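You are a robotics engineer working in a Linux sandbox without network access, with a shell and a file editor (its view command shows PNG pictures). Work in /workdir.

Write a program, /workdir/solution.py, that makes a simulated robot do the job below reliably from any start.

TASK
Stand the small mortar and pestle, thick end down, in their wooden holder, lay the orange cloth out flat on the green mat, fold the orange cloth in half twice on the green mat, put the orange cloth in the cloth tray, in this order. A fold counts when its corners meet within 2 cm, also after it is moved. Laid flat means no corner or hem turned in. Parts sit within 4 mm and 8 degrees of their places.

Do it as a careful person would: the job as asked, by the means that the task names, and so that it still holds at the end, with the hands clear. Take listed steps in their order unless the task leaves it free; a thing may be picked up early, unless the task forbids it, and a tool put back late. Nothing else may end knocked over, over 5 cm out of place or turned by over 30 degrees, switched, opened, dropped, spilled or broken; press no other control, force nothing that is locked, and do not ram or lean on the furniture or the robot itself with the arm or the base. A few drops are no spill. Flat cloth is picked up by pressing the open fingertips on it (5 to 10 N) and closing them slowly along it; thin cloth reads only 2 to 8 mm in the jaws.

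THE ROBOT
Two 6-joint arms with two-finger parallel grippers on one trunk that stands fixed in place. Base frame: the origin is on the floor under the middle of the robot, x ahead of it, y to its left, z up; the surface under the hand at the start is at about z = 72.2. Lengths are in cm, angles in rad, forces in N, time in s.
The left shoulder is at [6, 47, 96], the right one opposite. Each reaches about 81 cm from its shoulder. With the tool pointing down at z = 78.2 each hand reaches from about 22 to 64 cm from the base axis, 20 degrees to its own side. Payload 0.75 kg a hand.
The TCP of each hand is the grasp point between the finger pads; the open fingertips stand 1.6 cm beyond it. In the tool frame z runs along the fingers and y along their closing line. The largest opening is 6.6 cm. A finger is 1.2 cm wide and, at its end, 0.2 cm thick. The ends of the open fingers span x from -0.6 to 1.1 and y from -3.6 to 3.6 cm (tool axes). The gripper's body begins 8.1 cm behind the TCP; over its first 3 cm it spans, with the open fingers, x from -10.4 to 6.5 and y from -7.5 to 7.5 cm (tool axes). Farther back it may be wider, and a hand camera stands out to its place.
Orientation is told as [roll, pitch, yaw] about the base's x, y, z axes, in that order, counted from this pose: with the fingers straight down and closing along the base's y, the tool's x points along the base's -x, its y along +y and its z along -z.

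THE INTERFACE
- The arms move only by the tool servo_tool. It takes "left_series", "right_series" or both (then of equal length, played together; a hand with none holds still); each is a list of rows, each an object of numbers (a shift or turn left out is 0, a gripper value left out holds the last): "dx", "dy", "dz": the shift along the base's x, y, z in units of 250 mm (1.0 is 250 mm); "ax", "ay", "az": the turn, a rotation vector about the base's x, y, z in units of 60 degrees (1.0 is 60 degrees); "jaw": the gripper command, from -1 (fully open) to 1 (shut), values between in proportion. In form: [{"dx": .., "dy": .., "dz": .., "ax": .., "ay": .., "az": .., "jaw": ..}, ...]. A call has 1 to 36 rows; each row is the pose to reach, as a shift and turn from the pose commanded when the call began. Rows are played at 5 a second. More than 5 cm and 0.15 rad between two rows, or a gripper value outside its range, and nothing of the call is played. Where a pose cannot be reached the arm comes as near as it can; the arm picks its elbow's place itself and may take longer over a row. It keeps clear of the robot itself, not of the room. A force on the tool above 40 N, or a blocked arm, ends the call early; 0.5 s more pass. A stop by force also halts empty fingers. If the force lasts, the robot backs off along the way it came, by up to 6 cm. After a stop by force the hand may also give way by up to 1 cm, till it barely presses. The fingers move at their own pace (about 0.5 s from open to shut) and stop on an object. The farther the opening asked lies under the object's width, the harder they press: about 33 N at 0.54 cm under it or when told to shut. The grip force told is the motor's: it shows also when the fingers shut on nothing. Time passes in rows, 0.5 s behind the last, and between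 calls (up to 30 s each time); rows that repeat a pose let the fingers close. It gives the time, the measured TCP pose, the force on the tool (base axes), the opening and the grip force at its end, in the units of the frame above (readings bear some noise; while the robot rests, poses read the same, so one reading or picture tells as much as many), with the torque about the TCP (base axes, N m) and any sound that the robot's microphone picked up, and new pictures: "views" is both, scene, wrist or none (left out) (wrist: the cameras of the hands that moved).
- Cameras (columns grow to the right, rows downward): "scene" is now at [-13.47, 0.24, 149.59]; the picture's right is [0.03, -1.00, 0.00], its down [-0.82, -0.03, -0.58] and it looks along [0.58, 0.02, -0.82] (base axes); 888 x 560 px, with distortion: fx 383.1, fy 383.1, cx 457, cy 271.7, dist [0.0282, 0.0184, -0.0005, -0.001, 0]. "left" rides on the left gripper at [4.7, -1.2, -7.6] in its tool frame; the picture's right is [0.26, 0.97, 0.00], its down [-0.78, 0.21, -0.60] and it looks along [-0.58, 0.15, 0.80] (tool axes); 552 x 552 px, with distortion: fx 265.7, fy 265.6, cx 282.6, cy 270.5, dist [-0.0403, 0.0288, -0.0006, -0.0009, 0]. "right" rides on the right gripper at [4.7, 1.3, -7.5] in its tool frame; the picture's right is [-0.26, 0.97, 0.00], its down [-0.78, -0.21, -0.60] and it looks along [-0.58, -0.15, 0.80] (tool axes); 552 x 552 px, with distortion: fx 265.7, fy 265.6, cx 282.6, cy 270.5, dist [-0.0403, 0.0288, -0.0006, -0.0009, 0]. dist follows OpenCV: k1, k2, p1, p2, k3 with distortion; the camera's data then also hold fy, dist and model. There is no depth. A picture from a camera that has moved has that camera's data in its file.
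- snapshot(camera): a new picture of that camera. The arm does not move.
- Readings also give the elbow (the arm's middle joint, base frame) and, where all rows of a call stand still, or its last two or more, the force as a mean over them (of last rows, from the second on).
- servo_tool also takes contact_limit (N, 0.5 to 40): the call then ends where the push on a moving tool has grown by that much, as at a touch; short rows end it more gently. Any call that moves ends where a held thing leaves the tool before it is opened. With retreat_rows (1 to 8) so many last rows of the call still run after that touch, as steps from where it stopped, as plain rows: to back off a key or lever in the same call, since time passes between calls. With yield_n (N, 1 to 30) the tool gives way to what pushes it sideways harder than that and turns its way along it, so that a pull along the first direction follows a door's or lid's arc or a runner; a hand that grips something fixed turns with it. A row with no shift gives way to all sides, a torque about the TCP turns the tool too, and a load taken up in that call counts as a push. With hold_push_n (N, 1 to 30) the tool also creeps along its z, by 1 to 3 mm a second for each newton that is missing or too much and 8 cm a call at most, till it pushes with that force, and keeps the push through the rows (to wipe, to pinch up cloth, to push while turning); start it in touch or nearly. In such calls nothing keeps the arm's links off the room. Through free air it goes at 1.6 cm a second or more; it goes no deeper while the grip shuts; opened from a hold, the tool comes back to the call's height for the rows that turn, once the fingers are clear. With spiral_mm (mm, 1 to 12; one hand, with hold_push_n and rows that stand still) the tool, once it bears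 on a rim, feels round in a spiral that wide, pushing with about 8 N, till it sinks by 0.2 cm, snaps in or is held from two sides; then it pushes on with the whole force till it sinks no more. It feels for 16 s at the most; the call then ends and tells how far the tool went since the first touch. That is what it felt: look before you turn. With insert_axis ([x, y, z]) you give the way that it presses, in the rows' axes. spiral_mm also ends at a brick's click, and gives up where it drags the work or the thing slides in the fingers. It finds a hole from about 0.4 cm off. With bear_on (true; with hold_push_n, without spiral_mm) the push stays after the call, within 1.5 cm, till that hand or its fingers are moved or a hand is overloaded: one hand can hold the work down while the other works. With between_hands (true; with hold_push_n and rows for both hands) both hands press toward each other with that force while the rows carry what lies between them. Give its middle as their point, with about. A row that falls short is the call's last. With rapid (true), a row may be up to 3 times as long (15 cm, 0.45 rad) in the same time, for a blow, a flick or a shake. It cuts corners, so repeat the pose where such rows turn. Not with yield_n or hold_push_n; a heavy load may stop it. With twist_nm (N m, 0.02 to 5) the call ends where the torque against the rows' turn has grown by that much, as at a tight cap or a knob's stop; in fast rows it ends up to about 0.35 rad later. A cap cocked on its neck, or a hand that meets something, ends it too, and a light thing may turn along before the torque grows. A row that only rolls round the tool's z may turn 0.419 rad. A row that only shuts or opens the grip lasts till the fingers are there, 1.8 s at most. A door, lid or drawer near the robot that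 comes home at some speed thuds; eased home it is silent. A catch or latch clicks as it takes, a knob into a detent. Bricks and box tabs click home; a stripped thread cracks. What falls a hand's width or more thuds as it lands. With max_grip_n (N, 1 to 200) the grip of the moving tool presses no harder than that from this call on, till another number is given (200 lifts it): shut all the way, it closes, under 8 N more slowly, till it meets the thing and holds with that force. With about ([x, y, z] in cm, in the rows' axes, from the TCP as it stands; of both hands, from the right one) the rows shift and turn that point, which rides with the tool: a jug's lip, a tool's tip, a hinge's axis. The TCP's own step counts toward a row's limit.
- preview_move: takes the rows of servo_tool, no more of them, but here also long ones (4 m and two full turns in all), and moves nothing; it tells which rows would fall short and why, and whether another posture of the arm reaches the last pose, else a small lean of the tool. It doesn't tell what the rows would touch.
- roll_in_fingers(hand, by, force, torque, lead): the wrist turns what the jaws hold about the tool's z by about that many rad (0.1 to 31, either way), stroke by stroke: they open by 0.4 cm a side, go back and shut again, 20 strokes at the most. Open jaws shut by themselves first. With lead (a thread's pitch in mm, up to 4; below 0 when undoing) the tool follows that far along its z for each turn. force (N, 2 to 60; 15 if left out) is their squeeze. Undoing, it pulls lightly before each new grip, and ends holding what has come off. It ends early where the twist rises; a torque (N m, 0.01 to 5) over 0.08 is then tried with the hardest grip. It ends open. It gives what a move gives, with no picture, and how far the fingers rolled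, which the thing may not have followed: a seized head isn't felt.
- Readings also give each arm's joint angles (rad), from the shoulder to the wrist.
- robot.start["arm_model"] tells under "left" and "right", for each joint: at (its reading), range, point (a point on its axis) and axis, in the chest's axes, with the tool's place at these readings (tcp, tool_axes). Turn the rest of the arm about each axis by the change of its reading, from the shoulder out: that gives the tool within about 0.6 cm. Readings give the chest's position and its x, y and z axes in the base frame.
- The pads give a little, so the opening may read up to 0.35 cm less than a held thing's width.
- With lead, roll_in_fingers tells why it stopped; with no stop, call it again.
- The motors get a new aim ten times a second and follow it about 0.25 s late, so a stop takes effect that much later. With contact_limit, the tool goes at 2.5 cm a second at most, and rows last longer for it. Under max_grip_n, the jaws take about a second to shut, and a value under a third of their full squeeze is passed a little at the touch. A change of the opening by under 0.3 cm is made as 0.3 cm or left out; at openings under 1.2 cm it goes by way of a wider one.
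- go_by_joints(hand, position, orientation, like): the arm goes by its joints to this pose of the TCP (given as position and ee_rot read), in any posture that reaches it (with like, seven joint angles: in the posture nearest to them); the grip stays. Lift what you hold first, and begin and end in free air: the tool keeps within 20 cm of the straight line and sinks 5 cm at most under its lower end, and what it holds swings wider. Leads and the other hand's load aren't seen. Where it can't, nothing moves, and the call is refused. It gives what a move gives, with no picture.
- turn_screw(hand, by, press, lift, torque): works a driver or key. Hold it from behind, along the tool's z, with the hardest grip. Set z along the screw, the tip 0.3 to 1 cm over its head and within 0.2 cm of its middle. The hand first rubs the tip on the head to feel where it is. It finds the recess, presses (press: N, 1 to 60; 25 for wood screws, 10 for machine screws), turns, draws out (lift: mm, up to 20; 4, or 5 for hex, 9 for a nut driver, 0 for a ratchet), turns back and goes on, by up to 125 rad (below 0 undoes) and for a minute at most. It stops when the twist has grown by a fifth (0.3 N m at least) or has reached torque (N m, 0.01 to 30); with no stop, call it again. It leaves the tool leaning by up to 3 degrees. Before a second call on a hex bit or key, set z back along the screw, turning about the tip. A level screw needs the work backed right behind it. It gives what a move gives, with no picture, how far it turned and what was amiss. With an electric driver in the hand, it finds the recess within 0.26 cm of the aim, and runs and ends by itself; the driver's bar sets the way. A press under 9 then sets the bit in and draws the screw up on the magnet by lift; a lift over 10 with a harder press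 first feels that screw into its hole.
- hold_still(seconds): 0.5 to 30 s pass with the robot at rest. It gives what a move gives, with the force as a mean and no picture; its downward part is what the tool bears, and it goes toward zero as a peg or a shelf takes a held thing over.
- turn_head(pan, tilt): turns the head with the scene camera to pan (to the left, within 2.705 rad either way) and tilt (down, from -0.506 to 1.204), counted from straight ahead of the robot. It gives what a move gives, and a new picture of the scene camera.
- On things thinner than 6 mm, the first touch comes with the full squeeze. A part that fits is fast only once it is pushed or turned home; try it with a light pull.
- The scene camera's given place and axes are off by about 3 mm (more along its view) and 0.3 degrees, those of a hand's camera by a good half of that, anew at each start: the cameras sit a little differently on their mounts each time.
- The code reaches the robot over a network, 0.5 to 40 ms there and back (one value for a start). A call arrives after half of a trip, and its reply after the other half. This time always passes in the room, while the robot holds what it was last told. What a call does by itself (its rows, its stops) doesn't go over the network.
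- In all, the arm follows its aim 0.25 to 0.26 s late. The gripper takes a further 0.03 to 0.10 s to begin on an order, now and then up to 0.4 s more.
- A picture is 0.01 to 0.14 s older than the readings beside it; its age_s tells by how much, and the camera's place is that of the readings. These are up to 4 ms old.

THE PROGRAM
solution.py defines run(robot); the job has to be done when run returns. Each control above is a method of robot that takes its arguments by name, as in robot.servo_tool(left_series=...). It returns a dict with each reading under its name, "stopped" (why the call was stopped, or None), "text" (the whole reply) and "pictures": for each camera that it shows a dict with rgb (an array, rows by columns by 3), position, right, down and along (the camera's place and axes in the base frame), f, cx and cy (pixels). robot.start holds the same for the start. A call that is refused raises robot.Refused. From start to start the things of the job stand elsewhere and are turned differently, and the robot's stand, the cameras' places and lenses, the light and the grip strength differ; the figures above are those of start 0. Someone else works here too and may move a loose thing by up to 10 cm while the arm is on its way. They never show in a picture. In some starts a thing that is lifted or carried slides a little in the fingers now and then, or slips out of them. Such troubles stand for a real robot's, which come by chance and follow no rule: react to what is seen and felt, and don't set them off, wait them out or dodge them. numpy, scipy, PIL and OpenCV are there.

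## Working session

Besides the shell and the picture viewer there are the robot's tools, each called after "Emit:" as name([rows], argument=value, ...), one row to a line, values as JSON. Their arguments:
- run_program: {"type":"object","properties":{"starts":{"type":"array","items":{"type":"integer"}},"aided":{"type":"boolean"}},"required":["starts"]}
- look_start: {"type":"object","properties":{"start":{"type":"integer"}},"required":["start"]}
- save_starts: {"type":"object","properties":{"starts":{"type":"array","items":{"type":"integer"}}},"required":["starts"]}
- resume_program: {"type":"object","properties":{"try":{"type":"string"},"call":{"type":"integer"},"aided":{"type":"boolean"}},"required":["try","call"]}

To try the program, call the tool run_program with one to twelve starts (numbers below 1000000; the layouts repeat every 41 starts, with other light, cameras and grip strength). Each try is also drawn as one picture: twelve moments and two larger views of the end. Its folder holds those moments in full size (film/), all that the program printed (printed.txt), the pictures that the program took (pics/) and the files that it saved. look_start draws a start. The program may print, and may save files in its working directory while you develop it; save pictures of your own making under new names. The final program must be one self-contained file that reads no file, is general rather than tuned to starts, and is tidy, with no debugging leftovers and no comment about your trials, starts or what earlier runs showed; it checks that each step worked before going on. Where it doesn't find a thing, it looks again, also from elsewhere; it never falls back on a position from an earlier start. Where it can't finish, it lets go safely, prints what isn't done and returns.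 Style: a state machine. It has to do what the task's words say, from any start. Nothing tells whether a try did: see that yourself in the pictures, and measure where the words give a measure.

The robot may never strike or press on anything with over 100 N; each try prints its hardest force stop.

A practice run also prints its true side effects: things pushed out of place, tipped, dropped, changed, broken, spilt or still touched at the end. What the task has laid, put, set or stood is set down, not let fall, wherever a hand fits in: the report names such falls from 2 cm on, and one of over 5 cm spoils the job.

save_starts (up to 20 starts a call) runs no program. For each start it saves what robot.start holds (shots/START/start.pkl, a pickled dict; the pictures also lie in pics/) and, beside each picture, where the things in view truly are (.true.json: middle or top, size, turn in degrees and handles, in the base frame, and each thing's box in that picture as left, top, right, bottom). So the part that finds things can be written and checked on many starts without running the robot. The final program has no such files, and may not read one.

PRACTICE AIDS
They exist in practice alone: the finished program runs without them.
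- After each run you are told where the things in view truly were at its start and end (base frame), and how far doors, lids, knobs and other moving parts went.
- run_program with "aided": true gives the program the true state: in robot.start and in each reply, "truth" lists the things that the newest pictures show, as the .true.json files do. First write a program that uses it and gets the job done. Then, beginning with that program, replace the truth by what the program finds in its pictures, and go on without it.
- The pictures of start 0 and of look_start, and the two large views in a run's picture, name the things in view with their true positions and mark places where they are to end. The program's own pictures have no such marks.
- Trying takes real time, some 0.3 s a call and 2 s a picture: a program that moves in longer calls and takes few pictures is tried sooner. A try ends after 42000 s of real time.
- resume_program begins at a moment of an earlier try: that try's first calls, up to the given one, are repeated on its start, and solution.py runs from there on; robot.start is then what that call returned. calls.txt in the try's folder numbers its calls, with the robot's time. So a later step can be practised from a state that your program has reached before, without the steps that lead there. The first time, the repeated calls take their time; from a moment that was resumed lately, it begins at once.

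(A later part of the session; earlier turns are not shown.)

```bash
cd /workdir; cat src/60_handle.py; cat dev/e32.py
```

```text
# ---------------------------------------------------------------- handling the cloth

LAYER = 0.2
BITE = 2.6
OVERHANG = 0.9
DEEP_OVERHANG = 2.4
PINCH_FORCE = 5.0
SLIDE_FORCE = 3.0
PRESS_DRIFT = 0.3
EMPTY_WIDTH = 0.06
NEAR_HEM_X = 27.2
NEAR_END_X = 29.6


class Pinch:
    """A hold on a hem by a tip: one fingertip presses the cloth, and its hem climbs the other as they close."""

    GAP = 0.7
    DRAWN_TO = 2.0

    def __init__(self, hand, tip, along, out, layers, inset):
        self.hand, self.tip, self.along, self.out = hand, tip, along, out
        self.layers, self.bite, self.overhang = layers, BITE, OVERHANG
        self.hem = tip + along * inset
        self.lean, self.facing = 0.0, 1

    @property
    def opening(self):
        return self.bite + self.GAP

    @property
    def spot(self):
        """Where the fingers meet."""
        return self.hem + self.out * (self.GAP - self.DRAWN_TO)

    def posed(self, xy, z, tilt, angle=0.0):
        """The hand's pose with the hem turned by an angle and the fingers tilted toward the way out."""
        usual = -0.8 * SIDE[self.hand]
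        yaw = usual + wrap(bearing(self.facing * self.along) - usual)
        return pose(xy, z, yaw + angle, turned(self.lean * self.along + tilt * self.out, angle))

    def closing(self, opening):
        """The pose in which one fingertip is on the table and the other on the pressed cloth."""
        tilt = (0.15 * self.layers - 0.05) / max(opening, 1.5)
        middle = self.spot + self.out * min(opening / 2, self.DRAWN_TO - opening / 2)
        return self.posed(middle, MAT_Z + LAYER + 0.4 * self.lean, -tilt)

    def as_ramp(self, xy, height, opening=FULL_OPENING):
        """The pose in which the outer fingertip is in a place and its finger slopes, with the inner one above."""
        middle = self.posed(xy, MAT_Z + height, -0.55)
        across = tool_axes(middle)[:, 1]
        middle[:3] += across * np.sign(across[2]) * opening / 2
        return middle

    def lifted(self, inward, height):
        return self.posed(self.spot - inward * self.out, MAT_Z + height, 0.0)

    def fits(self, rig, bench, most_lean=0.5, spare=0.5):
        """Leans the hand along the hem till it reaches and has room; tells whether that worked."""
        arm = rig.arms[self.hand]
        least_lean = self.lean if self.lean > 0.1 else -most_lean
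        for self.lean in sorted(np.arange(least_lean, most_lean, 0.04), key=lambda lean: abs(lean - self.lean)):
            poses = [raised(self.closing(opening), -0.3) for opening in (self.opening, self.DRAWN_TO, 0.0)]
            if all(bench.has_room(each, self.opening, spare=spare - 0.5)
                   and arm.can_take(shifted(each, spare * arm.outward(each))) for each in poses):
                return True
        return False

    def aim(self, view, bench):
        """Moves the pinch to where a close picture shows its tip and hem."""
        tip = tip_near(view, bench, self.tip)
        if tip is not None:
            self.tip, self.hem = tip, self.hem + tip - self.tip
        outline = cloth_outline(view, bench, self.hem)
        edge = np.empty((0, 2)) if outline is None else outline - self.hem
        edge = edge[(np.abs(edge @ self.along) < 0.7) & (np.abs(edge @ self.out) < 3)] @ self.out
        if not len(edge):
            raise Trouble("the cloth is not where it was")
        self.hem = self.hem + self.out * edge.max()


def inset_at(angle):
    """How far from a tip of this angle the inner fingertip is still on the cloth."""
    return 1.2 + BITE / np.tan(np.clip(angle, 0.8, np.pi / 2))


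def squaring(pair):
    """The turn that brings two pinches abreast of each other."""
    return -bearing(left_of(pair[0].along))


def side_pinches(rig, bench, ends, layers, insets):
    """Pinches at both ends of a side that runs counter-clockwise round the cloth, left hand's first, or None."""
    way = unit(ends[1] - ends[0])
    for lean, *facings in product((0.05, 0.2, 0.28, 0.36, 0.45), (1, -1), (1, -1)):
        for hands in [HANDS] * int(way[1] < 0.2) + [HANDS[::-1]] * int(way[1] > -0.2):
            pair = sorted((Pinch(hand, tip, along, -left_of(way), layers, inset)
                           for hand, tip, along, inset in zip(hands, ends, (way, -way), insets)),
                          key=lambda pinch: pinch.hand)
            for pinch, facing in zip(pair, facings):
                pinch.facing, pinch.lean = facing, lean
            if all(abs(pinch.closing(0.0)[3] + squaring(pair)) < 2 and pinch.fits(rig, bench) for pinch in pair) \
                    and hands_apart([pinch.closing(0.0) for pinch in pair]):
                return pair
    return None


def astride(rig, bench, hands, places, way, z):
    """A hand and its pose at the first place, with level fingertips that close along a way and suit all places."""
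    for lean, hand, half in product(sorted(0.05 * np.arange(-13, 14), key=abs), hands, (0, np.pi)):
        usual = -0.8 * SIDE[hand]
        yaw = usual + wrap(wrap(bearing(left_of(way)) - usual, np.pi) + half)
        poses = [pose(xy, z + 0.4 * abs(lean), yaw, lean * left_of(way)) for xy in places]
        if all(bench.has_room(each, FULL_OPENING) and rig.arms[hand].can_take(raised(each, -0.5)) for each in poses):
            return hand, poses[0]
    return None, None


def touch_down(rig, starts, opening):
    """Brings the fingertips down on the cloth."""
    far = any(norm((rig.arms[hand].goal - start)[:3]) > 9 for hand, start in starts.items())
    travel(rig, {hand: [backed_off(start, 10)] * far + [raised(start, 3.5)] for hand, start in starts.items()},
           openings=dict.fromkeys(starts, opening))
    rig.move({hand: raised(start, 0.1) for hand, start in starts.items()}, speed=6, touching=True)


def work_fingers(rig, posing, end, force):
    """Closes or spreads pressed fingertips slowly; posing gives each hand's pose for an opening."""
    start = rig.arms[next(iter(posing))].opening
    openings = np.r_[[start] * 3, np.linspace(start, end, int(abs(end - start) / 0.4) + 1), end, end]
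    tracks = {}
    for hand, pose_at in posing.items():
        aims = rig.arms[hand].commands([pose_at(each) for each in np.r_[openings[1:], end]], pressing=True)
        tracks[hand] = [(*aim, each) for aim, each in zip(aims, openings)]
    if rig.play(tracks, hold_push_n=force):
        rig.grip(dict.fromkeys(posing, end), steps=1 + int(end))
    for hand, pose_at in posing.items():
        rig.arms[hand].goal = pose_at(end)


def holds_cloth(rig, hand):
    return rig.arms[hand].opening == 0 and rig.arms[hand].width > EMPTY_WIDTH


def hover_over(rig, bench, pinches):
    """Brings the open hands above their pinches and aims these from there."""
    hovers = {pinch.hand: backed_off(pinch.closing(pinch.opening), 7) for pinch in pinches}
    travel(rig, {hand: [raised(hover, np.clip(rig.arms[hand].goal[2] - hover[2], 0, 5)), hover]
                 for hand, hover in hovers.items()}, openings=dict.fromkeys(hovers, FULL_OPENING))
    for pinch in pinches:
        pinch.aim(rig.look(pinch.hand), bench)


def take_hems(rig, bench, pinches):
    """Pinches hems and lifts them a little; a hand that comes up empty tries again with a larger bite."""
    for _ in range(4):
        hover_over(rig, bench, pinches)
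        for pinch in pinches:
            if not pinch.fits(rig, bench, 0.7, spare=0.0):
                raise Trouble("there is no room to take the cloth")
        touch_down(rig, {pinch.hand: pinch.closing(pinch.opening) for pinch in pinches}, pinches[0].opening)
        work_fingers(rig, {pinch.hand: pinch.closing for pinch in pinches}, 0.0, PINCH_FORCE)
        for pinch in pinches:
            pinch.hem = pinch.hem + PRESS_DRIFT * pinch.along
        for _ in range(3):
            if not rig.move(reachable(rig, {pinch.hand: raised(pinch.closing(0.0), 2.5) for pinch in pinches}), speed=8):
                break
        pinches = [pinch for pinch in pinches if not holds_cloth(rig, pinch.hand)]
        if not pinches:
            return
        for pinch in pinches:
            pinch.bite += 0.35
    raise Trouble("the fingers do not get hold of the cloth")


def iron(rig, bench, planted, way, layers):
    """Holds the cloth down with one fingertip while the other smooths its top layer along a way, if there is room."""
    first = 1.3
    hands = sorted(HANDS, key=lambda hand: -SIDE[hand] * planted[1])
    hand, start = astride(rig, bench, hands, planted + np.outer((first, FULL_OPENING), way) / 2, way, MAT_Z + layers * LAYER)

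    def posed(opening):
        return shifted(start, way * (opening - first) / 2, way * 0.1 * layers / max(opening, 2.0))

    if hand:
        withdraw(rig, [OTHER[hand]])
        touch_down(rig, {hand: posed(first)}, first)
        work_fingers(rig, {hand: posed}, FULL_OPENING, SLIDE_FORCE)
        travel(rig, {hand: raised(rig.arms[hand].goal, 3.5)})


def carry(rig, paths, speed=14.0):
    """Moves hands that hold the cloth, and makes sure that they still do."""
    paths = reachable(rig, paths)
    for _ in range(3):
        stopped = rig.move(paths, speed=speed)
        if not all(holds_cloth(rig, hand) for hand in paths):
            raise Trouble("the cloth slipped out of the fingers")
        if not stopped:
            return
        hand = next(iter(paths))
        nearest = np.argmin(norm(np.array(paths[hand])[:, :3] - rig.arms[hand].goal[:3]))
        paths = {hand: path[nearest:] for hand, path in paths.items()}
    raise Trouble(stopped)


def take_both_layers(rig, bench, corners):
    """Takes the near end of the once folded cloth by both corners, and returns the pinches.

    The right hand lifts the closed corner till the hems are taut, and the left slips a finger under both of them.
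    """
    ahead = forward_of(corners)
    opened = Pinch("left", corners[3], -left_of(ahead), -ahead, 2, 3.6)
    closed = Pinch("right", corners[0], left_of(ahead), -ahead, 2, 1.5)
    opened.lean, closed.lean, closed.facing = 0.25, 0.26, -1
    take_hems(rig, bench, [closed])
    closed.lean = 0.45
    carry(rig, {"right": closed.lifted(0.5, 2.8)}, speed=8)
    hover_over(rig, bench, [opened])
    tip = opened.tip
    drawn = ((tip - closed.tip) @ opened.along + side_lengths(corners)[3]) * opened.along
    for height in np.arange(5.0, 12.6, 1.25):
        carry(rig, {"right": closed.lifted(0.7 * height - 1, height)}, speed=8)
        tip = tip_near(rig.look("left"), bench, tip)
        if tip is None:
            raise Trouble("the open corner is not in sight")
        if (tip - opened.tip) @ opened.along > 1.3:
            break
    beside = tip + opened.along * 0.31 * ((rig.arms["right"].goal[:2] - tip) @ opened.along)
    before, under = beside - ahead, beside + ahead * ((opened.hem - beside) @ ahead + DEEP_OVERHANG)
    opened.tip, opened.hem, opened.overhang = opened.tip - drawn, opened.hem - drawn, DEEP_OVERHANG
    travel(rig, {"left": [opened.as_ramp(before - opened.along, 5), opened.as_ramp(before, 2.5),
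                          opened.as_ramp(before, 0.6)]}, speed=8)
    travel(rig, {"left": opened.as_ramp(under, 0.6)}, speed=5)
    carry(rig, {"right": [closed.lifted(1.5, 4.5), closed.lifted(1.0, 2.5)]}, speed=8)
    travel(rig, {"left": opened.as_ramp(opened.hem + (DEEP_OVERHANG + 0.3) * ahead, 0.6)}, speed=5)
    rig.move({"left": opened.as_ramp(opened.hem + DEEP_OVERHANG * ahead, 0.8, 0.0)}, openings={"left": 0.0}, least_time=2)
    rig.grip({"left": 0.0}, steps=2)
    carry(rig, {pinch.hand: pinch.lifted(5.0, 10.0 - pinch.overhang) for pinch in (opened, closed)}, speed=8)
    if left_behind(rig.look("left"), opened):
        raise Trouble("one layer of the cloth was left behind")
    return opened, closed


def left_behind(view, pinch):
    """Whether cloth still lies where a lifted hem has been."""
    places = pinch.hem + np.mgrid[-3:0:0.2, -3:4:0.2].reshape(2, -1).T @ [pinch.out, pinch.along]
    return np.sum(sample(warmth(view), view.pixels(np.insert(places, 2, MAT_Z, axis=-1))) > 0.3) > 15


def drop_hems(rig, hands, way):
    """Opens the fingers just above the table and strokes the upright hems over, so that they fall flat."""
    starts = {hand: rig.arms[hand].goal for hand in hands}
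    rig.move(reachable(rig, {hand: shifted(start, 0.5 * way) for hand, start in starts.items()}),
             openings=dict.fromkeys(hands, 1.6))
    rig.move(reachable(rig, {hand: shifted(start, (BITE + 1.4) * way, 0.1 * way) for hand, start in starts.items()}),
             speed=6)


def slip_out(rig, hands, way):
    """Opens the tilted fingers and draws them off the hems, which sink flat."""
    rig.grip(dict.fromkeys(hands, 1.6), steps=2)
    rig.move(reachable(rig, {hand: shifted(rig.arms[hand].goal, 3.5 * way) for hand in hands}), speed=5)


def laying_curve(run, drop):
    """Ways gone and heights left along which a hanging cloth comes down stretched."""
    shares = np.linspace(0, 1, 9)
    return zip(run * shares, drop * (1 - shares ** 1.25) ** 0.8)


def slide(rig, bench, outline, middle, goal, angle):
    """Slides the cloth under two fingertips so that its middle comes to the goal, turned by an angle."""
    spots = places_inside(outline, 2.6, 0.7) - middle
    furthest = bench.mat[0] + MAT_HALF[0] + 1 - norm(outline - middle).max()
    detour = min(0.0, furthest - (middle[0] + goal[0]) / 2) * min(1.0, abs(angle)) * AHEAD
    shares = np.linspace(0, 1, 7)
    middles = middle + np.outer(shares, goal - middle) + np.outer(np.sin(np.pi * shares), detour)

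    def path_of(hand, lean, skew):
        arm = rig.arms[hand]
        way = SIDE[hand] * heading(np.pi / 2 - angle / 2 + skew) + 0.5 * unit(goal - middle) * AHEAD * (abs(angle) < 0.2)
        for spot in spots[np.argsort(0.1 * norm(spots) - spots @ way)]:
            places = np.array([at + turned(spot, share * angle) for at, share in zip(middles, shares)])
            if norm(places - arm.shoulder[:2]).max() < 67 and places[:, 0].min() > DECK_X + 5:
                path = [arm.within_reach(pose(xy, MAT_Z + 2 * LAYER, yaw, lean * arm.outward(xy)))
                        for xy, yaw in zip(places, (shares - 0.5) * angle - 0.8 * SIDE[hand])]
                if all(bench.has_room(each, 0.0) for each in path):
                    return path
        return None

    for lean, skew in product((0.3, 0.55, 0.8), (0.0, 0.9, -0.9)):
        paths = {hand: path_of(hand, lean, skew) for hand in HANDS}
        if all(paths.values()) and all(map(hands_apart, zip(*paths.values()))):
            break
    else:
        raise Trouble("the hands cannot slide the cloth from where it lies")
    shut = dict.fromkeys(HANDS, 0.0)
    touch_down(rig, {hand: path[0] for hand, path in paths.items()}, 0.0)
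    rig.grip(shut, steps=2, hold_push_n=SLIDE_FORCE)
    taut = {hand: [shifted(each, -PRESS_DRIFT * rig.arms[hand].outward(each)) for each in path[1:]]
            for hand, path in paths.items()}
    rig.move(taut, speed=8, touching=True, hold_push_n=SLIDE_FORCE)
    withdraw(rig)


def twirl(rig, middle, goal, angle):
    """Slides the folded cloth to the goal under the right hand's open fingertips, and turns it there."""
    arm = rig.arms["right"]
    yaw, z = bearing(arm.outward(middle)), MAT_Z + 3 * LAYER
    path = reachable(rig, {"right": [pose(middle, z, yaw), pose(goal, z, yaw + 0.2 * angle), pose(goal, z, yaw + angle)]})
    touch_down(rig, {"right": path["right"][0]}, FULL_OPENING)
    rig.grip({"right": FULL_OPENING}, steps=2, hold_push_n=SLIDE_FORCE)
    rig.move(path, speed=8, touching=True, hold_push_n=SLIDE_FORCE)


def P(tag): say(tag,*pairs(ctruth(SPY)[0]))
def main(robot):
    job=resumed(); rig,bench=job.rig,job.bench
    tray,_,half,rim=bench.boxes['tray']
    c=rectangle_of(job.see_cloth())
    way=heading(-np.pi/2+0.42); entry=tray+(-3.5,half[1]); mid=entry-15.5*way
    twirl(rig,c.mean(0),mid,wrap(bearing(way)-bearing(c[0]-c[2]))+0.1)
    job.see_cloth()
    tip=tip_near(rig.look('scene'),bench,mid+11*way)
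    p=Pinch('right',tip,left_of(way),way,3,0.0); p.bite=3.0
    take_hems(rig,bench,[p]); rig.look('right'); P('pinched')
    def at(xy,z,a): return p.posed(xy,z,0.0,a)
    carry(rig,{'right':[at(entry-2.5*way,rim+1.5,0),at(entry+2*way,rim+1.5,0)]},speed=8); rig.look('scene'); P('rim')
    carry(rig,{'right':[at(tray+(0.5,-2),rim+1.5,0.1)]},speed=8); rig.look('scene'); P('mid')
    carry(rig,{'right':[at(tray+(3.5,-6),rim+1,0.35),at(tray+(7,-7.3),TRAY_FLOOR+1.2,0.45)]},speed=8); rig.look('scene'); P('end')
    rig.grip({'right':2.0},steps=2); travel(rig,{'right':raised(rig.arms['right'].goal,5)},speed=8)
    job.see_cloth()
```

```bash
cd /workdir; cat src/10_core.py; cat src/30_bench.py
```

```text
from itertools import product

import cv2
import numpy as np
from scipy.ndimage import gaussian_filter1d
from scipy.optimize import least_squares, minimize
from scipy.spatial.transform import Rotation

cv2.setNumThreads(1)

# Lengths are in cm and angles in rad, in the base frame.
MAT_Z = 72.2
TABLE_Z = 72.0
MAT_HALF = np.array([20.0, 21.0])
MAT_LINE_INSET = 0.85
DECK_X = 18.0
DECK_Z = 84.3
AHEAD = np.array([1.0, 0.0])
UP = np.array([0.0, 0.0, 1.0])

HANDS = ("left", "right")
SIDE = {"left": 1.0, "right": -1.0}
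OTHER = {"left": "right", "right": "left"}
FULL_OPENING = 6.6
FINGERTIP = np.array([0.3, 0.0, 1.6])
FINGER_OUTLINE = np.array([[0.53, 4.5, 1.6], [0.84, 3.3, 1.6], [-0.15, 3.3, 1.6], [-1.46, 4.0, 1.6]])
FINGERS_DOWN = np.diag([-1.0, 1.0, -1.0])
JOINT_FRICTION = np.array([0.0028, 0.005, 0.0075, 0.003, 0.003, 0.003])
SHOULDER_FRICTION_PER_CM = 0.00017
SHOULDER_SAG_PER_CM = 0.0003
ROW_TIME = 0.2
ROW_FIELDS = ("dx", "dy", "dz", "ax", "ay", "az", "jaw")
ROW_UNITS = np.repeat([25.0, np.pi / 3, -FULL_OPENING / 2], [3, 3, 1])
MAX_ROWS = 36


class Trouble(Exception):
    """A step did not come out as intended."""


# ---------------------------------------------------------------- geometry

def turn(vector):
    return cv2.Rodrigues(np.asarray(vector, float))[0]


def turn_between(new, old):
    return Rotation.from_matrix(new @ old.T).as_rotvec()


def norm(vectors):
    return np.linalg.norm(vectors, axis=-1)


def unit(vectors):
    return vectors / (norm(vectors)[..., None] + 1e-9)


def heading(angle):
    return np.stack([np.cos(angle), np.sin(angle)], -1)


def bearing(vectors):
    return np.arctan2(vectors[..., 1], vectors[..., 0])


def left_of(vectors):
    return np.stack([-vectors[..., 1], vectors[..., 0]], -1)


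def turned(vectors, angle):
    return vectors * np.cos(angle) + left_of(vectors) * np.sin(angle)


def wrap(angle, period=2 * np.pi):
    return (angle + period / 2) % period - period / 2


def pose(xy, z, yaw=0.0, lean=(0.0, 0.0)):
    """Place of the point between the fingertips, yaw, and the way the fingers lean from straight down."""
    return np.array([xy[0], xy[1], z, yaw, lean[0], lean[1]], float)


def raised(base, by):
    return base + pose((0, 0), by)


def shifted(base, by, lean=(0.0, 0.0)):
    return base + pose(by, 0, 0, lean)


def backed_off(base, by):
    return base - by * np.r_[tool_axes(base)[:, 2], 0, 0, 0]


def tool_axes(hand_pose):
    return turn([hand_pose[5], -hand_pose[4], 0]) @ turn([0, 0, hand_pose[3]]) @ FINGERS_DOWN


# ---------------------------------------------------------------- cameras and arms

class View:
    """A picture with the best known pose of its camera."""

    def __init__(self, picture):
        self.rgb = np.ascontiguousarray(picture["rgb"])
        self.place = np.array(picture["position"], float)
        axes = np.column_stack([picture["right"], picture["down"], picture["along"]])
        self.axes = Rotation.from_matrix(axes).as_matrix()
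        self.focal = np.array([picture["f"], picture.get("fy", picture["f"])], float)
        self.middle = np.array([picture["cx"], picture["cy"]], float)
        self.distortion = np.array(picture.get("dist", np.zeros(5)), float)
        self.tool = None

    def rays(self, pixels):
        """Directions through pixels, in the camera's axes."""
        ideal = (np.asarray(pixels, float).reshape(-1, 1, 2) - self.middle) / self.focal
        flat = cv2.undistortPoints(ideal, np.eye(3), self.distortion).reshape(-1, 2)
        return np.column_stack([flat, np.ones(len(flat))])

    def on_plane(self, pixels, z):
        rays = self.rays(pixels) @ self.axes.T
        return self.place[:2] + rays[:, :2] * ((z - self.place[2]) / np.minimum(rays[:, 2], -1e-3))[:, None]

    def pixels(self, points):
        local = (np.asarray(points, float) - self.place) @ self.axes
        depth = np.maximum(local[..., 2], 1e-3)
        x, y = np.clip(local[..., 0] / depth, -3, 3), np.clip(local[..., 1] / depth, -3, 3)
        k1, k2, p1, p2, k3 = self.distortion
        r2 = x * x + y * y
        radial = 1 + r2 * (k1 + r2 * (k2 + r2 * k3))
        u = x * radial + 2 * p1 * x * y + p2 * (r2 + 2 * x * x)
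        v = y * radial + p1 * (r2 + 2 * y * y) + 2 * p2 * x * y
        return np.stack([u, v], -1) * self.focal + self.middle


class Arm:
    """Kinematics of one arm, with the faults that make it differ from its readings."""

    # Joint offsets, base shift, base tilt, link stretch, camera shift, camera turn.
    FAULT_SPREAD = np.repeat([0.04, 0.25, 0.005, 0.12, 0.2, 0.003], [6, 3, 2, 2, 3, 3])
    NO_FAULTS = np.zeros(len(FAULT_SPREAD))

    def __init__(self, hand, start):
        model = start["arm_model"][hand]
        chest = np.array(start["chest position"], float)
        self.hand = hand
        self.used = [i for i, axis in enumerate(model["axis"]) if any(axis)]
        self.axis = unit(np.array(model["axis"], float)[self.used])
        self.point = np.array(model["point"], float)[self.used] + chest
        self.at = np.array(model["at"], float)[self.used]
        self.limits = np.array(model["range"], float)[self.used]
        self.tcp = np.array(model["tcp"], float) + chest
        self.axes = Rotation.from_matrix(np.array(model["tool_axes"], float).T).as_matrix()
        self.shoulder = self.point[1]
        self.faults = self.NO_FAULTS.copy()
        self.drift = np.zeros(6)
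        self.read(start)
        camera = View(start["pictures"][hand])
        place, axes, _ = self.chain(self.joints, self.NO_FAULTS)
        self.mount = axes.T @ (camera.place - place), axes.T @ camera.axes
        self.goal = self.measured(0.0)
        self.opening = FULL_OPENING
        self.anchor(self.joints)

    def chain(self, joints, faults):
        """TCP, tool axes and Jacobian."""
        axes, shift = np.eye(3), np.zeros(3)
        hinges, pivots = np.empty((6, 3)), np.empty((6, 3))
        for i, angle in enumerate(joints + faults[:6] - self.at):
            hinges[i], pivots[i] = axes @ self.axis[i], axes @ self.point[i] + shift
            axes = axes @ turn(self.axis[i] * angle)
            shift = pivots[i] - axes @ self.point[i]
        place = axes @ self.tcp + shift
        jacobian = np.vstack([np.cross(hinges, place - pivots).T, hinges.T])
        place = place + faults[11:13] @ unit(pivots[[2, 4]] - pivots[[1, 2]])
        tilt = turn([faults[9], faults[10], 0])
        return pivots[0] + faults[6:9] + tilt @ (place - pivots[0]), tilt @ axes @ self.axes, jacobian

    def solve(self, place, axes, joints, faults):
        """Joint angles near the given ones for a tool pose."""
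        weight = np.repeat([1.0, 20.0], 3)
        for _ in range(40):
            at, now, jacobian = self.chain(joints, faults)
            miss = np.r_[place - at, turn_between(axes, now)] * weight
            if norm(miss) < 0.01:
                break
            jacobian = jacobian * weight[:, None]
            step = np.linalg.solve(jacobian.T @ jacobian + 0.5 * np.eye(6), jacobian.T @ miss)
            joints = joints + step / max(1.0, np.abs(step).max() / 0.3)
        return joints, norm(miss)

    def joints_for(self, hand_pose, near):
        axes = tool_axes(hand_pose)
        joints, miss = self.solve(hand_pose[:3] - axes @ FINGERTIP, axes, near, self.faults)
        if miss > 0.3 or np.any(joints < self.limits[:, 0]) or np.any(joints > self.limits[:, 1]):
            raise Trouble(f"the {self.hand} hand cannot reach {hand_pose.round(1)}")
        return joints

    def reaches(self, hand_pose):
        """Whether the arm is neither stretched, nor at the shoulder's end, nor straight at the wrist in this pose."""
        upper, fore = norm(self.point[[2, 4]] - self.point[[1, 2]])
        fingers = tool_axes(hand_pose)[:, 2]
        wrist = hand_pose[:3] - (norm(self.tcp - self.point[4]) + FINGERTIP[2]) * fingers - self.shoulder
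        span = norm(wrist)
        if span > upper + fore - 2.2:
            return False
        rise = np.arcsin(wrist[2] / span)
        rise += np.arccos(np.clip((upper ** 2 + span ** 2 - fore ** 2) / (2 * upper * span), -1, 1))
        forearm = unit(wrist - upper * np.r_[np.cos(rise) * unit(wrist[:2]), np.sin(rise)])
        across = np.r_[left_of(unit(wrist[:2])), 0]
        return rise > 0.21 and np.cross(across, forearm) @ fingers + 0.6 * abs(across @ fingers) > 0.2

    def can_take(self, hand_pose):
        """Whether the arm comes to this pose in its usual posture, clear of the joints' ends."""
        if not self.reaches(hand_pose):
            return False
        swing = -SIDE[self.hand] * bearing(self.outward(hand_pose))
        usual = np.array([swing, 0.6, 1.5, 0.0, 0.9, swing + SIDE[self.hand] * hand_pose[3]])
        try:
            joints = self.joints_for(hand_pose, usual)
        except Trouble:
            return False
        return abs(joints[3]) < 2.0 and 0.15 < joints[4] < self.limits[4, 1] - 0.1 and abs(joints[5]) < 2.9

    def outward(self, xy):
        return unit(np.asarray(xy[:2], float) - self.shoulder[:2])

    def within_reach(self, hand_pose):
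        """The pose with the fingers leaning away from the shoulder, or toward it, as far as the reach calls for."""
        for lean in sorted(0.03 * np.arange(-25, 40), key=abs):
            leaning = shifted(hand_pose, (0, 0), lean * self.outward(hand_pose))
            if self.reaches(leaning):
                return leaning
        raise Trouble(f"the {self.hand} hand cannot reach {hand_pose[:3].round(1)}")

    def read(self, reply):
        axes = Rotation.from_euler("xyz", reply[self.hand + "_ee_rot"]).as_matrix() @ FINGERS_DOWN
        joints = np.array(reply[self.hand + "_joint angles"], float)[self.used]
        self.joints, _ = self.solve(np.array(reply[self.hand + "_position"]), axes, joints, self.NO_FAULTS)
        self.width = reply[self.hand + "_grip_width"]
        self.force = np.array(reply[self.hand + "_contact_force"], float)

    def measured(self, near_yaw=None):
        """The pose that the hand has truly come to."""
        near_yaw = self.goal[3] if near_yaw is None else near_yaw
        place, axes, _ = self.chain(self.joints, self.faults)
        tip = place + axes @ FINGERTIP
        lean = unit(axes[:2, 2]) * np.arccos(np.clip(-axes[2, 2], -1, 1))
        upright = turn([-lean[1], lean[0], 0]) @ axes @ FINGERS_DOWN
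        return pose(tip, tip[2], near_yaw + wrap(bearing(upright[:, 0]) - near_yaw), lean)

    def camera(self, joints, faults):
        place, axes, _ = self.chain(joints, faults)
        return place + axes @ (self.mount[0] + faults[13:16]), axes @ turn(faults[16:19]) @ self.mount[1]

    def lag(self, joints):
        """How far friction and weight keep each joint from its command."""
        place, axes, _ = self.chain(joints, self.NO_FAULTS)
        lever = norm((place - 15 * axes[:, 2] - self.shoulder)[:2]) * np.eye(6)[1]
        return JOINT_FRICTION + SHOULDER_FRICTION_PER_CM * lever, SHOULDER_SAG_PER_CM * lever

    def command(self, joints):
        """The pose to command for the arm to come to these joints."""
        friction, sag = self.lag(joints)
        return self.chain(joints + friction * self.drift - sag, self.NO_FAULTS)[:2]

    def anchor(self, wanted):
        """Takes it that the arm, sent to the wanted joints, has come to rest in free air."""
        self.drift = np.clip(self.drift + (wanted - self.joints) / self.lag(self.joints)[0], -1, 1)
        self.aim = self.command(self.joints)

    def halt(self):
        """After a stop the robot commands the pose that it measures."""
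        self.goal = self.measured()
        self.aim = self.chain(self.joints, self.NO_FAULTS)[:2]

    def commands(self, poses, pressing=False):
        joints = self.joints
        for hand_pose in poses:
            before, joints = joints, self.joints_for(hand_pose, joints)
            if not pressing:
                self.drift = np.clip(self.drift + (joints - before) / 0.001, -1, 1)
            yield self.command(joints)


class Rig:
    """Moves the hands through true poses and takes pictures."""

    def __init__(self, robot):
        self.robot = robot
        self.arms = {hand: Arm(hand, robot.start) for hand in HANDS}
        self.scene_shift = np.zeros(3)

    def look(self, camera):
        reply = self.robot.snapshot(camera=camera)
        view = View(reply["pictures"][camera])
        if camera == "scene":
            view.place += self.scene_shift
        else:
            arm = self.arms[camera]
            if camera + "_position" in reply:
                arm.read(reply)
            view.place, view.axes = arm.camera(arm.joints, arm.faults)
            view.tool = arm.chain(arm.joints, arm.faults)[:2]
        return view

    def move(self, paths, speed=20.0, openings=None, touching=False, least_time=0.0, **options):
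        """Takes hands through their waypoints together; returns why it was stopped, or None."""
        paths = {hand: np.vstack([self.arms[hand].goal, path]) for hand, path in paths.items()}
        longest = max(map(len, paths.values()))
        paths = {hand: np.pad(path, ((0, longest - len(path)), (0, 0)), "edge") for hand, path in paths.items()}
        steps = np.array([np.diff(path, axis=0) for path in paths.values()])
        spans = np.maximum(norm(steps[..., :3]) / speed, norm(steps[..., 3:]) / 0.62).max(0) + 1e-6
        knots = np.r_[0, np.cumsum(spans)]
        count = int(np.ceil(max(knots[-1] + min(knots[-1], 0.4), least_time) / ROW_TIME))
        pace = np.minimum(np.minimum(np.arange(1, count + 1), np.arange(count, 0, -1)), 3)
        times = np.cumsum(pace) / pace.sum() * knots[-1]
        tracks = {}
        for hand, path in paths.items():
            poses = np.column_stack([np.interp(times, knots, column) for column in path.T])
            arm = self.arms[hand]
            widths = np.linspace(arm.opening, (openings or {}).get(hand, arm.opening), count + 1)[1:]
            tracks[hand] = [(*aim, width) for aim, width in zip(arm.commands(poses, "hold_push_n" in options), widths)]
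        stopped = self.play(tracks, **options)
        for hand, path in paths.items():
            arm = self.arms[hand]
            if not stopped:
                arm.goal = path[-1]
                if not touching:
                    arm.anchor(arm.joints_for(arm.goal, arm.joints))
        return stopped

    def play(self, tracks, **options):
        """Sends tracks of (place, axes, opening) in as many calls and rows as the robot's limits ask for."""
        arms = [self.arms[hand] for hand in tracks]
        ahead = list(zip(*tracks.values()))
        while ahead:
            rows = [np.array([np.r_[np.zeros(6), arm.opening] for arm in arms])]
            while ahead and len(rows) <= MAX_ROWS - 3 and norm(rows[-1][:, 3:6]).max() < 2.6:
                reached = ahead.pop(0)
                row = np.array([np.r_[place - arm.aim[0], turn_between(axes, arm.aim[1]), opening]
                                for arm, (place, axes, opening) in zip(arms, reached)])
                step = row - rows[-1]
                parts = 1 + int(max(norm(step[:, :3]).max() / 4.9, norm(step[:, 3:6]).max() / 0.147))
                rows += list(np.linspace(rows[-1], row, parts + 1)[1:])
            values = np.array(rows[1:]) / ROW_UNITS + np.eye(7)[6]
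            reply = self.robot.servo_tool(**options, **{
                arm.hand + "_series": [dict(zip(ROW_FIELDS, row)) for row in values[:, i].tolist()]
                for i, arm in enumerate(arms)})
            for arm, (place, axes, opening) in zip(arms, reached):
                arm.aim, arm.opening = (place, axes), opening
            for arm in self.arms.values():
                arm.read(reply)
            if reply["stopped"] or "out of reach" in reply["text"]:
                for arm in arms:
                    arm.halt()
                return reply["stopped"] or "a hand fell short"
        return None

    def allows(self, hand, poses):
        """Whether the robot lets a hand go through these poses, for all it knows of its own body."""
        arm, rows = self.arms[hand], []
        joints = arm.joints
        for hand_pose in poses:
            joints = arm.joints_for(hand_pose, joints)
            place, axes = arm.command(joints)
            row = np.r_[place - arm.aim[0], turn_between(axes, arm.aim[1])] / ROW_UNITS[:6]
            rows.append(dict(zip(ROW_FIELDS, row.tolist() + [-1])))
        return "short by" not in self.robot.preview_move(**{hand + "_series": rows})["text"]

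    def grip(self, openings, steps=1, **options):
        """Moves only the fingers."""
        tracks = {}
        for hand, opening in openings.items():
            arm = self.arms[hand]
            tracks[hand] = [(*arm.aim, width) for width in np.linspace(arm.opening, opening, steps + 1)[1:]]
        return self.play(tracks, **options)

    def settle(self, hands, within=0.15):
        """Works off what is left between the hands and their goals."""
        for _ in range(4):
            off = [hand for hand in hands if norm((self.arms[hand].measured() - self.arms[hand].goal)[:3]) > within]
            if not off:
                return
            self.move({hand: self.arms[hand].goal for hand in off})

    def wait(self, seconds):
        reply = self.robot.hold_still(seconds=seconds)
        for arm in self.arms.values():
            arm.read(reply)


# ---------------------------------------------------------------- room for the hands

def hand_points(hand_pose, opening):
    """Points on the outside of a hand: fingers, rail, camera and the bracket opposite it."""
    half = opening / 2
    side = [(x, half + 0.3, 1.6) for x in (-0.5, 1.1)] + [(x, half + 0.9, -1.0) for x in (-1.0, 1.3)]
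    side += [(x, half + 2.2, -7.0) for x in (-1.5, 1.5)] + [(x, 7.5, z) for x in (-2, 2) for z in (-8.1, -10)]
    side += [(6.5, 3, -8.1), (5.5, 3, -6.8), (6.5, 3, -12), (-10.4, 2.5, -9), (-10.4, 2.5, -13), (-6, 2.5, -9)]
    points = np.vstack([side, np.array(side) * (1, -1, 1)])
    return hand_pose[:3] + (points - FINGERTIP) @ tool_axes(hand_pose).T


def hands_apart(poses):
    first, second = (hand_points(hand_pose, FULL_OPENING) for hand_pose in poses)
    return norm(first[:, None] - second).min() > 4.5 and (first.mean(0) - second.mean(0))[:2] @ (poses[0] - poses[1])[:2] > 0


class Bench:
    """What is known to stand on the table, as boxes of middle, yaw, half sizes and top."""

    def __init__(self, mat):
        self.mat = mat
        self.boxes = {"mat": (mat[:2], mat[2], MAT_HALF, 0.0)}
        self.seated = set()

    def gap(self, name, xy):
        """How far places lie outside a thing's box."""
        if name not in self.boxes:
            return np.full(np.shape(xy)[:-1], np.inf)
        middle, yaw, half, _ = self.boxes[name]
        return (np.abs(turned(np.asarray(xy)[..., :2] - middle, -yaw)) - half).max(-1)

    def covers(self, name, xy, margin):
        return self.gap(name, xy) < margin

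    def floor(self, xy):
        """The height at which things stand in these places."""
        height = np.where(self.covers("mat", xy, 0), MAT_Z, TABLE_Z)
        for name, level in (("holder", HOLDER_FLOOR), ("tray", TRAY_FLOOR)):
            height = np.where(self.covers(name, xy, 0), level, height)
        return height

    def seat(self, piece):
        """Where the foot of a piece stands in the holder."""
        middle, yaw = self.boxes["holder"][:2]
        return np.r_[middle + piece.seat_offset * heading(yaw), HOLDER_FLOOR]

    def circle_at(self, piece):
        """The circle that shows at a piece's seat."""
        return piece.top_circle if piece in self.seated else piece.seat_circle

    def seat_seen(self, piece, xy):
        middle, *rest = self.boxes["holder"]
        self.boxes["holder"] = (middle + xy - self.seat(piece)[:2], *rest)

    def skyline(self, places, margin):
        """Heights along a way that clear everything near it, with one rise and one fall."""
        tops = np.max([self.covers(name, places, margin) * box[3] for name, box in self.boxes.items()], 0, initial=MAT_Z)
        return np.minimum(np.maximum.accumulate(tops), np.maximum.accumulate(tops[::-1])[::-1])

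    def has_room(self, hand_pose, opening, ignoring=("cloth",), spare=0.0):
        points = hand_points(hand_pose, opening)
        x, _, z = points.T
        blocked = (x < DECK_X + spare) & (z < DECK_Z)
        blocked |= x > self.mat[0] + MAT_HALF[0] + np.where(z < MAT_Z + 4, 4, 6.5) - spare
        blocked |= (z < MAT_Z + 1.5) & (norm(points - hand_pose[:3]) > 7)
        for name, box in self.boxes.items():
            if name not in ignoring:
                blocked |= self.covers(name, points, 0.7 + spare) & (z < box[3] + 0.7)
        return not blocked.any()


def parked(hand):
    return pose((28, 44 * SIDE[hand]), 98, -0.3 * SIDE[hand])


def reachable(rig, paths):
    return {hand: [rig.arms[hand].within_reach(each) for each in np.atleast_2d(path)] for hand, path in paths.items()}


def travel(rig, paths, **options):
    """A move that nothing should stop."""
    stopped = rig.move(reachable(rig, paths), **options)
    if stopped:
        raise Trouble(stopped)


def withdraw(rig, hands=HANDS):
    """Takes open hands up and out of the scene camera's view."""
    paths = {}
    for hand in hands:
        now = rig.arms[hand].goal
        if norm(now - parked(hand)) > 0.5:
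            paths[hand] = [backed_off(now, np.clip(82 - now[2], 0, 9)), parked(hand)]
    if paths:
        travel(rig, paths)
```

```bash
cd /workdir; cat src/50_cloth.py; cat dev/xjob.py dev/e22.py dev/e28.py; sed -n 100,125p src/80_job.py
```

```text
# ---------------------------------------------------------------- seeing the cloth

CLOTH_SIDE = 31.2


def warmth(view):
    """How orange each pixel is: below zero on the mat, about zero on grey, and -1 where it is as dark as a finger."""
    red, green, blue = channels(view)
    warm = np.log(red * red / (green * blue)).astype(np.float32)
    vivid = red[(warm > 0.9) & (red > 110)]
    level = np.median(vivid) if len(vivid) > 200 else 180.0
    return np.where((warm < 0) | (red > level * np.interp(warm, (0.5, 1.5), (0.7, 0.4))), np.maximum(warm, -0.9), -1)


def cloth_outline(view, bench, around=None, z=MAT_Z + 0.2):
    """Outline of the largest orange patch on the table, or round one place, as if it lay at the given height."""
    middle, half, step = (bench.mat[:2] + (1, 7), (26, 53), 0.2) if around is None else (around, (8, 8), 0.1)
    grid = grid_round(middle, half, step, z)
    mask = sample(warmth(view), view.pixels(grid)) > np.where(bench.covers("mat", grid, -1.5), 0.15, 0.52)
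    mask &= ~bench.covers("holder", grid, 1.5)
    found = outlines(cv2.morphologyEx(mask.astype(np.uint8), cv2.MORPH_CLOSE, disk(2)), 10 / step ** 2)
    if not found:
        return None
    return resampled(gaussian_filter1d(found[0] * step + grid[0, 0, :2], 1, axis=0, mode="wrap"))


def area_of(outline):
    return cv2.contourArea(outline.astype(np.float32))


def inner_angles(outline, reach=4.0):
    steps = int(reach / OUTLINE_STEP)
    return (bearing(np.roll(outline, steps, 0) - outline) - bearing(np.roll(outline, -steps, 0) - outline)) % (2 * np.pi)


def tips_of(outline):
    """Indices of the outline's pointed places."""
    angles = gaussian_filter1d(inner_angles(outline, 3.0), 1, mode="wrap")
    sharpest = np.min([np.roll(angles, k) for k in range(-8, 9)], 0)
    return np.nonzero((angles <= sharpest) & (angles < 2.6))[0]


def depth_inside(outline, points):
    contour = outline.astype(np.float32)
    return np.array([cv2.pointPolygonTest(contour, point, True) for point in np.asarray(points, float).tolist()])


def places_inside(outline, margin, step):
    low, high = outline.min(0), outline.max(0)
    places = np.mgrid[low[0]:high[0]:step, low[1]:high[1]:step].reshape(2, -1).T
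    return places[depth_inside(outline, places) > margin]


def shading(view, outline):
    """A function that tells how much darker than its level parts the cloth looks in given places."""
    red = channels(view)[0]

    def brightness(places):
        return sample(red, view.pixels(np.insert(places, 2, MAT_Z + 0.2, axis=-1)))

    level = np.percentile(brightness(places_inside(outline, 0.5, 0.8)), 65)
    return lambda places: 1 - brightness(places) / level


def likely_hems(outline, shade):
    """Stretches between tips: how unlike a whole hem, or else a diagonal, each looks, its ends, and the angles there."""
    angles = inner_angles(outline)
    for first, second in product(tips_of(outline), repeat=2):
        ends, at_ends = outline[[first, second]], angles[[first, second]]
        inward, length = left_of(unit(ends[1] - ends[0])), norm(ends[1] - ends[0])
        between = np.roll(outline, -first, 0)[:(second - first) % len(outline) + 1]
        offsets = np.abs((between - ends[0]) @ inward)
        if length > 14 and max(offsets[12], offsets[-13]) < 2.2:
            rounded = np.clip(shade(between[6:-6] + 0.5 * inward).mean() - 0.06, 0, 0.1)
            as_hem = 0.06 * abs(length - CLOTH_SIDE) + 0.2 * max(0, length - CLOTH_SIDE - 1)
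            as_hem += 0.8 * np.abs(at_ends - 1.62).sum() + 0.3 * offsets.max() + 10 * rounded
            yield min(as_hem, 1.8 + 0.1 * max(0, 38 - length) + 0.1 * offsets.max()), ends, at_ends


def rectangle_of(outline):
    """Near right, far right, far left and near left corner of the four lines that an outline follows."""
    angle = wrap(np.radians(cv2.minAreaRect(outline.astype(np.float32))[2]), np.pi / 2)
    lines = []
    for normal in turned(MAT_NORMALS, angle):
        out, along = outline @ normal, outline @ left_of(normal)
        central = np.abs(2 * along - along.max() - along.min()) < 0.8 * np.ptp(along)
        lines.append(fit_line(outline[central & (out > out.max() - 0.3 * np.ptp(out))]))
    return np.array([crossing(lines[i - 1], lines[i]) for i in range(4)])


def side_lengths(corners):
    return norm(np.roll(corners, -1, 0) - corners)


def forward_of(corners):
    return unit(corners[1] + corners[2] - corners[0] - corners[3])


def tucks_of(outline, shade):
    """Where a nearly square cloth is turned in or up: the place that it should reach, the way there, and how far."""
    corners = rectangle_of(outline)
    lengths, middle = side_lengths(corners), corners.mean(0)
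    ways = unit(np.roll(corners, -1, 0) - corners)
    shares = np.linspace(0.05, 0.95, 5)
    hems = [corners[i] + np.outer(shares * lengths[i], ways[i]) for i in range(4)]
    unevenness = [shade(hems[i] + np.arange(0.5, 4, 0.25)[:, None, None] * left_of(ways[i])).std(0).sum() for i in range(4)]
    for i in np.argsort(unevenness)[::-1]:
        missing = CLOTH_SIDE - np.interp(shares, (0, 1), lengths[[i - 1, i - 3]])
        if missing.max() > 1.4:
            out = -left_of(ways[i])
            return [(place + short * out, out, short) for place, short in zip(hems[i], missing) if short > 0.8]
    places = places_inside(outline, 0.5, 0.25)
    dark = places[(shade(places) > 0.21) & (depth_inside(outline, places) < 4)]
    tucks = []
    for corner, depth in zip(corners, depth_inside(outline, corners)):
        near = norm(dark - corner) < 7
        if depth < -1.2 or near.sum() > 6:
            tucks.append((corner, unit(corner - middle), max(1.5, -depth)))
        dark = dark[~near]
    return tucks + [(place, -left_of(way), 1.5) for hem, way in zip(hems, ways) for place in hem[1:-1]
                    if np.sum(norm(dark - place) < 4) > 15]


def tip_near(view, bench, xy):
    """The cloth's tip near a place, seen from close by, or None."""
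    outline = cloth_outline(view, bench, xy)
    tips = [] if outline is None else [i for i in tips_of(outline) if norm(outline[i] - xy) < 4]
    if not tips:
        return None
    angles = inner_angles(outline)
    best = min(tips, key=lambda i: norm(outline[i] - xy) + 2 * angles[i])
    sides = [fit_line(np.roll(outline, -best, 0)[way * np.arange(4, 15)]) for way in (1, -1)]
    sharp = crossing(*sides)
    return sharp if norm(sharp - outline[best]) < 1.0 else outline[best]


import functools as _ft
def _short(x):
    if isinstance(x,np.ndarray): return x.round(2).ravel().tolist() if x.size<13 else f'<{len(x)}>'
    if isinstance(x,(list,tuple)): return [_short(y) for y in x] if len(x)<9 else '..'
    if isinstance(x,Piece): return x.name
    if isinstance(x,dict): return {_short(k):_short(y) for k,y in x.items()}
    if isinstance(x,(float,np.floating)): return round(float(x),2)
    if isinstance(x,Pinch): return ('P',x.hand[0],_short(x.spot),_short(x.out),_short(x.lean),x.facing)
    if isinstance(x,(Rig,Bench,View,Job)): return ''
    return getattr(x,'__name__',x)
def _watch(name,after=None):
    f=globals()[name]
    def g(*a,**k):
        r=f(*a,**k); say(' ',name,*[_short(x) for x in a if not isinstance(x,dict)],'->',_short(r),after(a) if after else ''); return r
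    globals()[name]=g
_ws=lambda a:[x.width for x in a[0].arms.values()]
def _rel(rig,hand):
    t=ctruth(SPY)
    if not t: return None
    m=rig.arms[hand].measured(); d=np.array(t[0])-m[:3]; i=np.argmin(norm(d))
    return (int(i),(d[i]@tool_axes(m)).round(1).tolist()) if norm(d[i])<8 else None
_rels=lambda a:[(h[0],a[0].arms[h].width,_rel(a[0],h)) for h in a[1]]
_watch('tip_near'); _watch('slip_out',lambda a:ctruth(SPY)); _watch('left_behind'); _watch('twirl'); _watch('iron'); _watch('slide'); _watch('take_hems'); _watch('carry',_rels)
_watch('work_fingers',lambda a:(_rels(a),[round(p.__self__.bite,2) for p in a[1].values() if hasattr(p,'__self__')]))
_see=Job.see_cloth
def _see2(self,*a,**k):
    o=_see(self,*a,**k); m=''
    try: c=rectangle_of(o); m=_short([side_lengths(c),depth_inside(o,c)])
    except Exception: pass
    say('LOOK',round(area_of(o)),m,ctruth(SPY)); return o
Job.see_cloth=_see2
_watch('tucks_of')
def probe(rig):
    for n in (8,3,200):
        rig.grip(dict.fromkeys(HANDS,0.0),steps=4,max_grip_n=n); say('probe',n,_ws([rig]))
def pairs(c):
    c=np.array(c); o=np.argsort(c[:,2],kind='stable'); out=[]
    for i in o:
        j=next(j for j in o if norm(c[i]-c[j])<9)
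        if j!=i: out.append((int(i),int(j),*(c[i]-c[j]).round(1).tolist()))
    return out,round(float(max(norm(a-b) for a in c for b in c if norm(a-b)<9)),1)
def _see3(self):
    o=_see2(self); t=ctruth(SPY)
    if t and t[1]<0.6: say('PAIRS',*pairs(t[0]))
    return o
Job.see_cloth=_see3
def _ic(self,which,layers,f=Job.iron_corners):
    f(self,which,layers); c=rectangle_of(self.outline)
    ps={('left' if i==2 else 'right'):pose(c[i]+(-1.5,-1.5 if i==2 else 1.5),MAT_Z+7,(-2.2 if i==2 else 2.2)) for i in which}
    travel(self.rig,ps)
    for h in ps: self.rig.look(h)
    say('corner pictures'); withdraw(self.rig)
Job.iron_corners=_ic
def drive(robot,job,state,rounds=9,until=()):
    n=0; nc=0
    for k in range(80):
        if state is None: break
        name=state.__name__
        checkpoint((job,name),name)
        nc+=name in('draw_out','spread')
        if nc>rounds or name in until: break
        try: state=state()
        except (Trouble,robot.Refused) as e:
            say('TROUBLE',e); n+=1; job.rig.look('scene')
            if n>5 or name in('fold_again','put_in_tray'): break
            held=[h for h in HANDS if holds_cloth(job.rig,h)][:1]*(not job.unseated and name not in('lay_from_tip',))
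            free=[h for h in HANDS if h not in held]
            job.rig.grip(dict.fromkeys(free,FULL_OPENING),steps=3)
            if held: withdraw(job.rig,free)
            state=job.survey if job.unseated else job.lay_from_tip if held else job.judge_cloth
def main(robot):
    job=Job(robot); drive(robot,job,job.set_up)
def main(robot):
    job=resumed('064' if START>40 else '058'); job.see_cloth()
    drive(robot,job,job.fold_once if job.open_share>0.8 else job.fold_again if job.open_share>0.4 else job.put_in_tray,until=('judge_cloth',))
            return self.judge_cloth
        for other in self.unseated[1:]:
            if other not in self.places:
                self.locate(other)
        foot, axis = self.locate(self.unseated[0])
        handy = axis[2] > 0.99 and foot[1] < RELAY[1] + 5 and not self.bench.covers("holder", foot, 1)
        return self.seat_piece if handy else self.relay_piece

    def take_piece(self, hand, foot, axis):
        """Picks the next piece up and brings it above a place; returns the poses of both ends, or None."""
        rig, bench, piece = self.rig, self.bench, self.unseated[0]
        withdraw(rig, [OTHER[hand]])
        ends = plan_transfer(rig, bench, hand, piece, self.places[piece], (foot, axis))
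        if ends:
            pick, put = ends
            put[:3] += tool_axes(put) @ pick_up(rig, bench, hand, piece, self.places[piece], pick)
            del bench.boxes[piece.name]
            try:
                convey(rig, bench, hand, piece, put, put[2] - bench.floor(foot))
            finally:
                self.note(piece, foot + (rig.arms[hand].measured() - put)[:3] * (1, 1, 0), axis)
        return ends

    def relay_piece(self):
        """Stands the piece on the mat between the hands; a fallen pestle may have to be turned there first."""
        piece = self.unseated[0]
```

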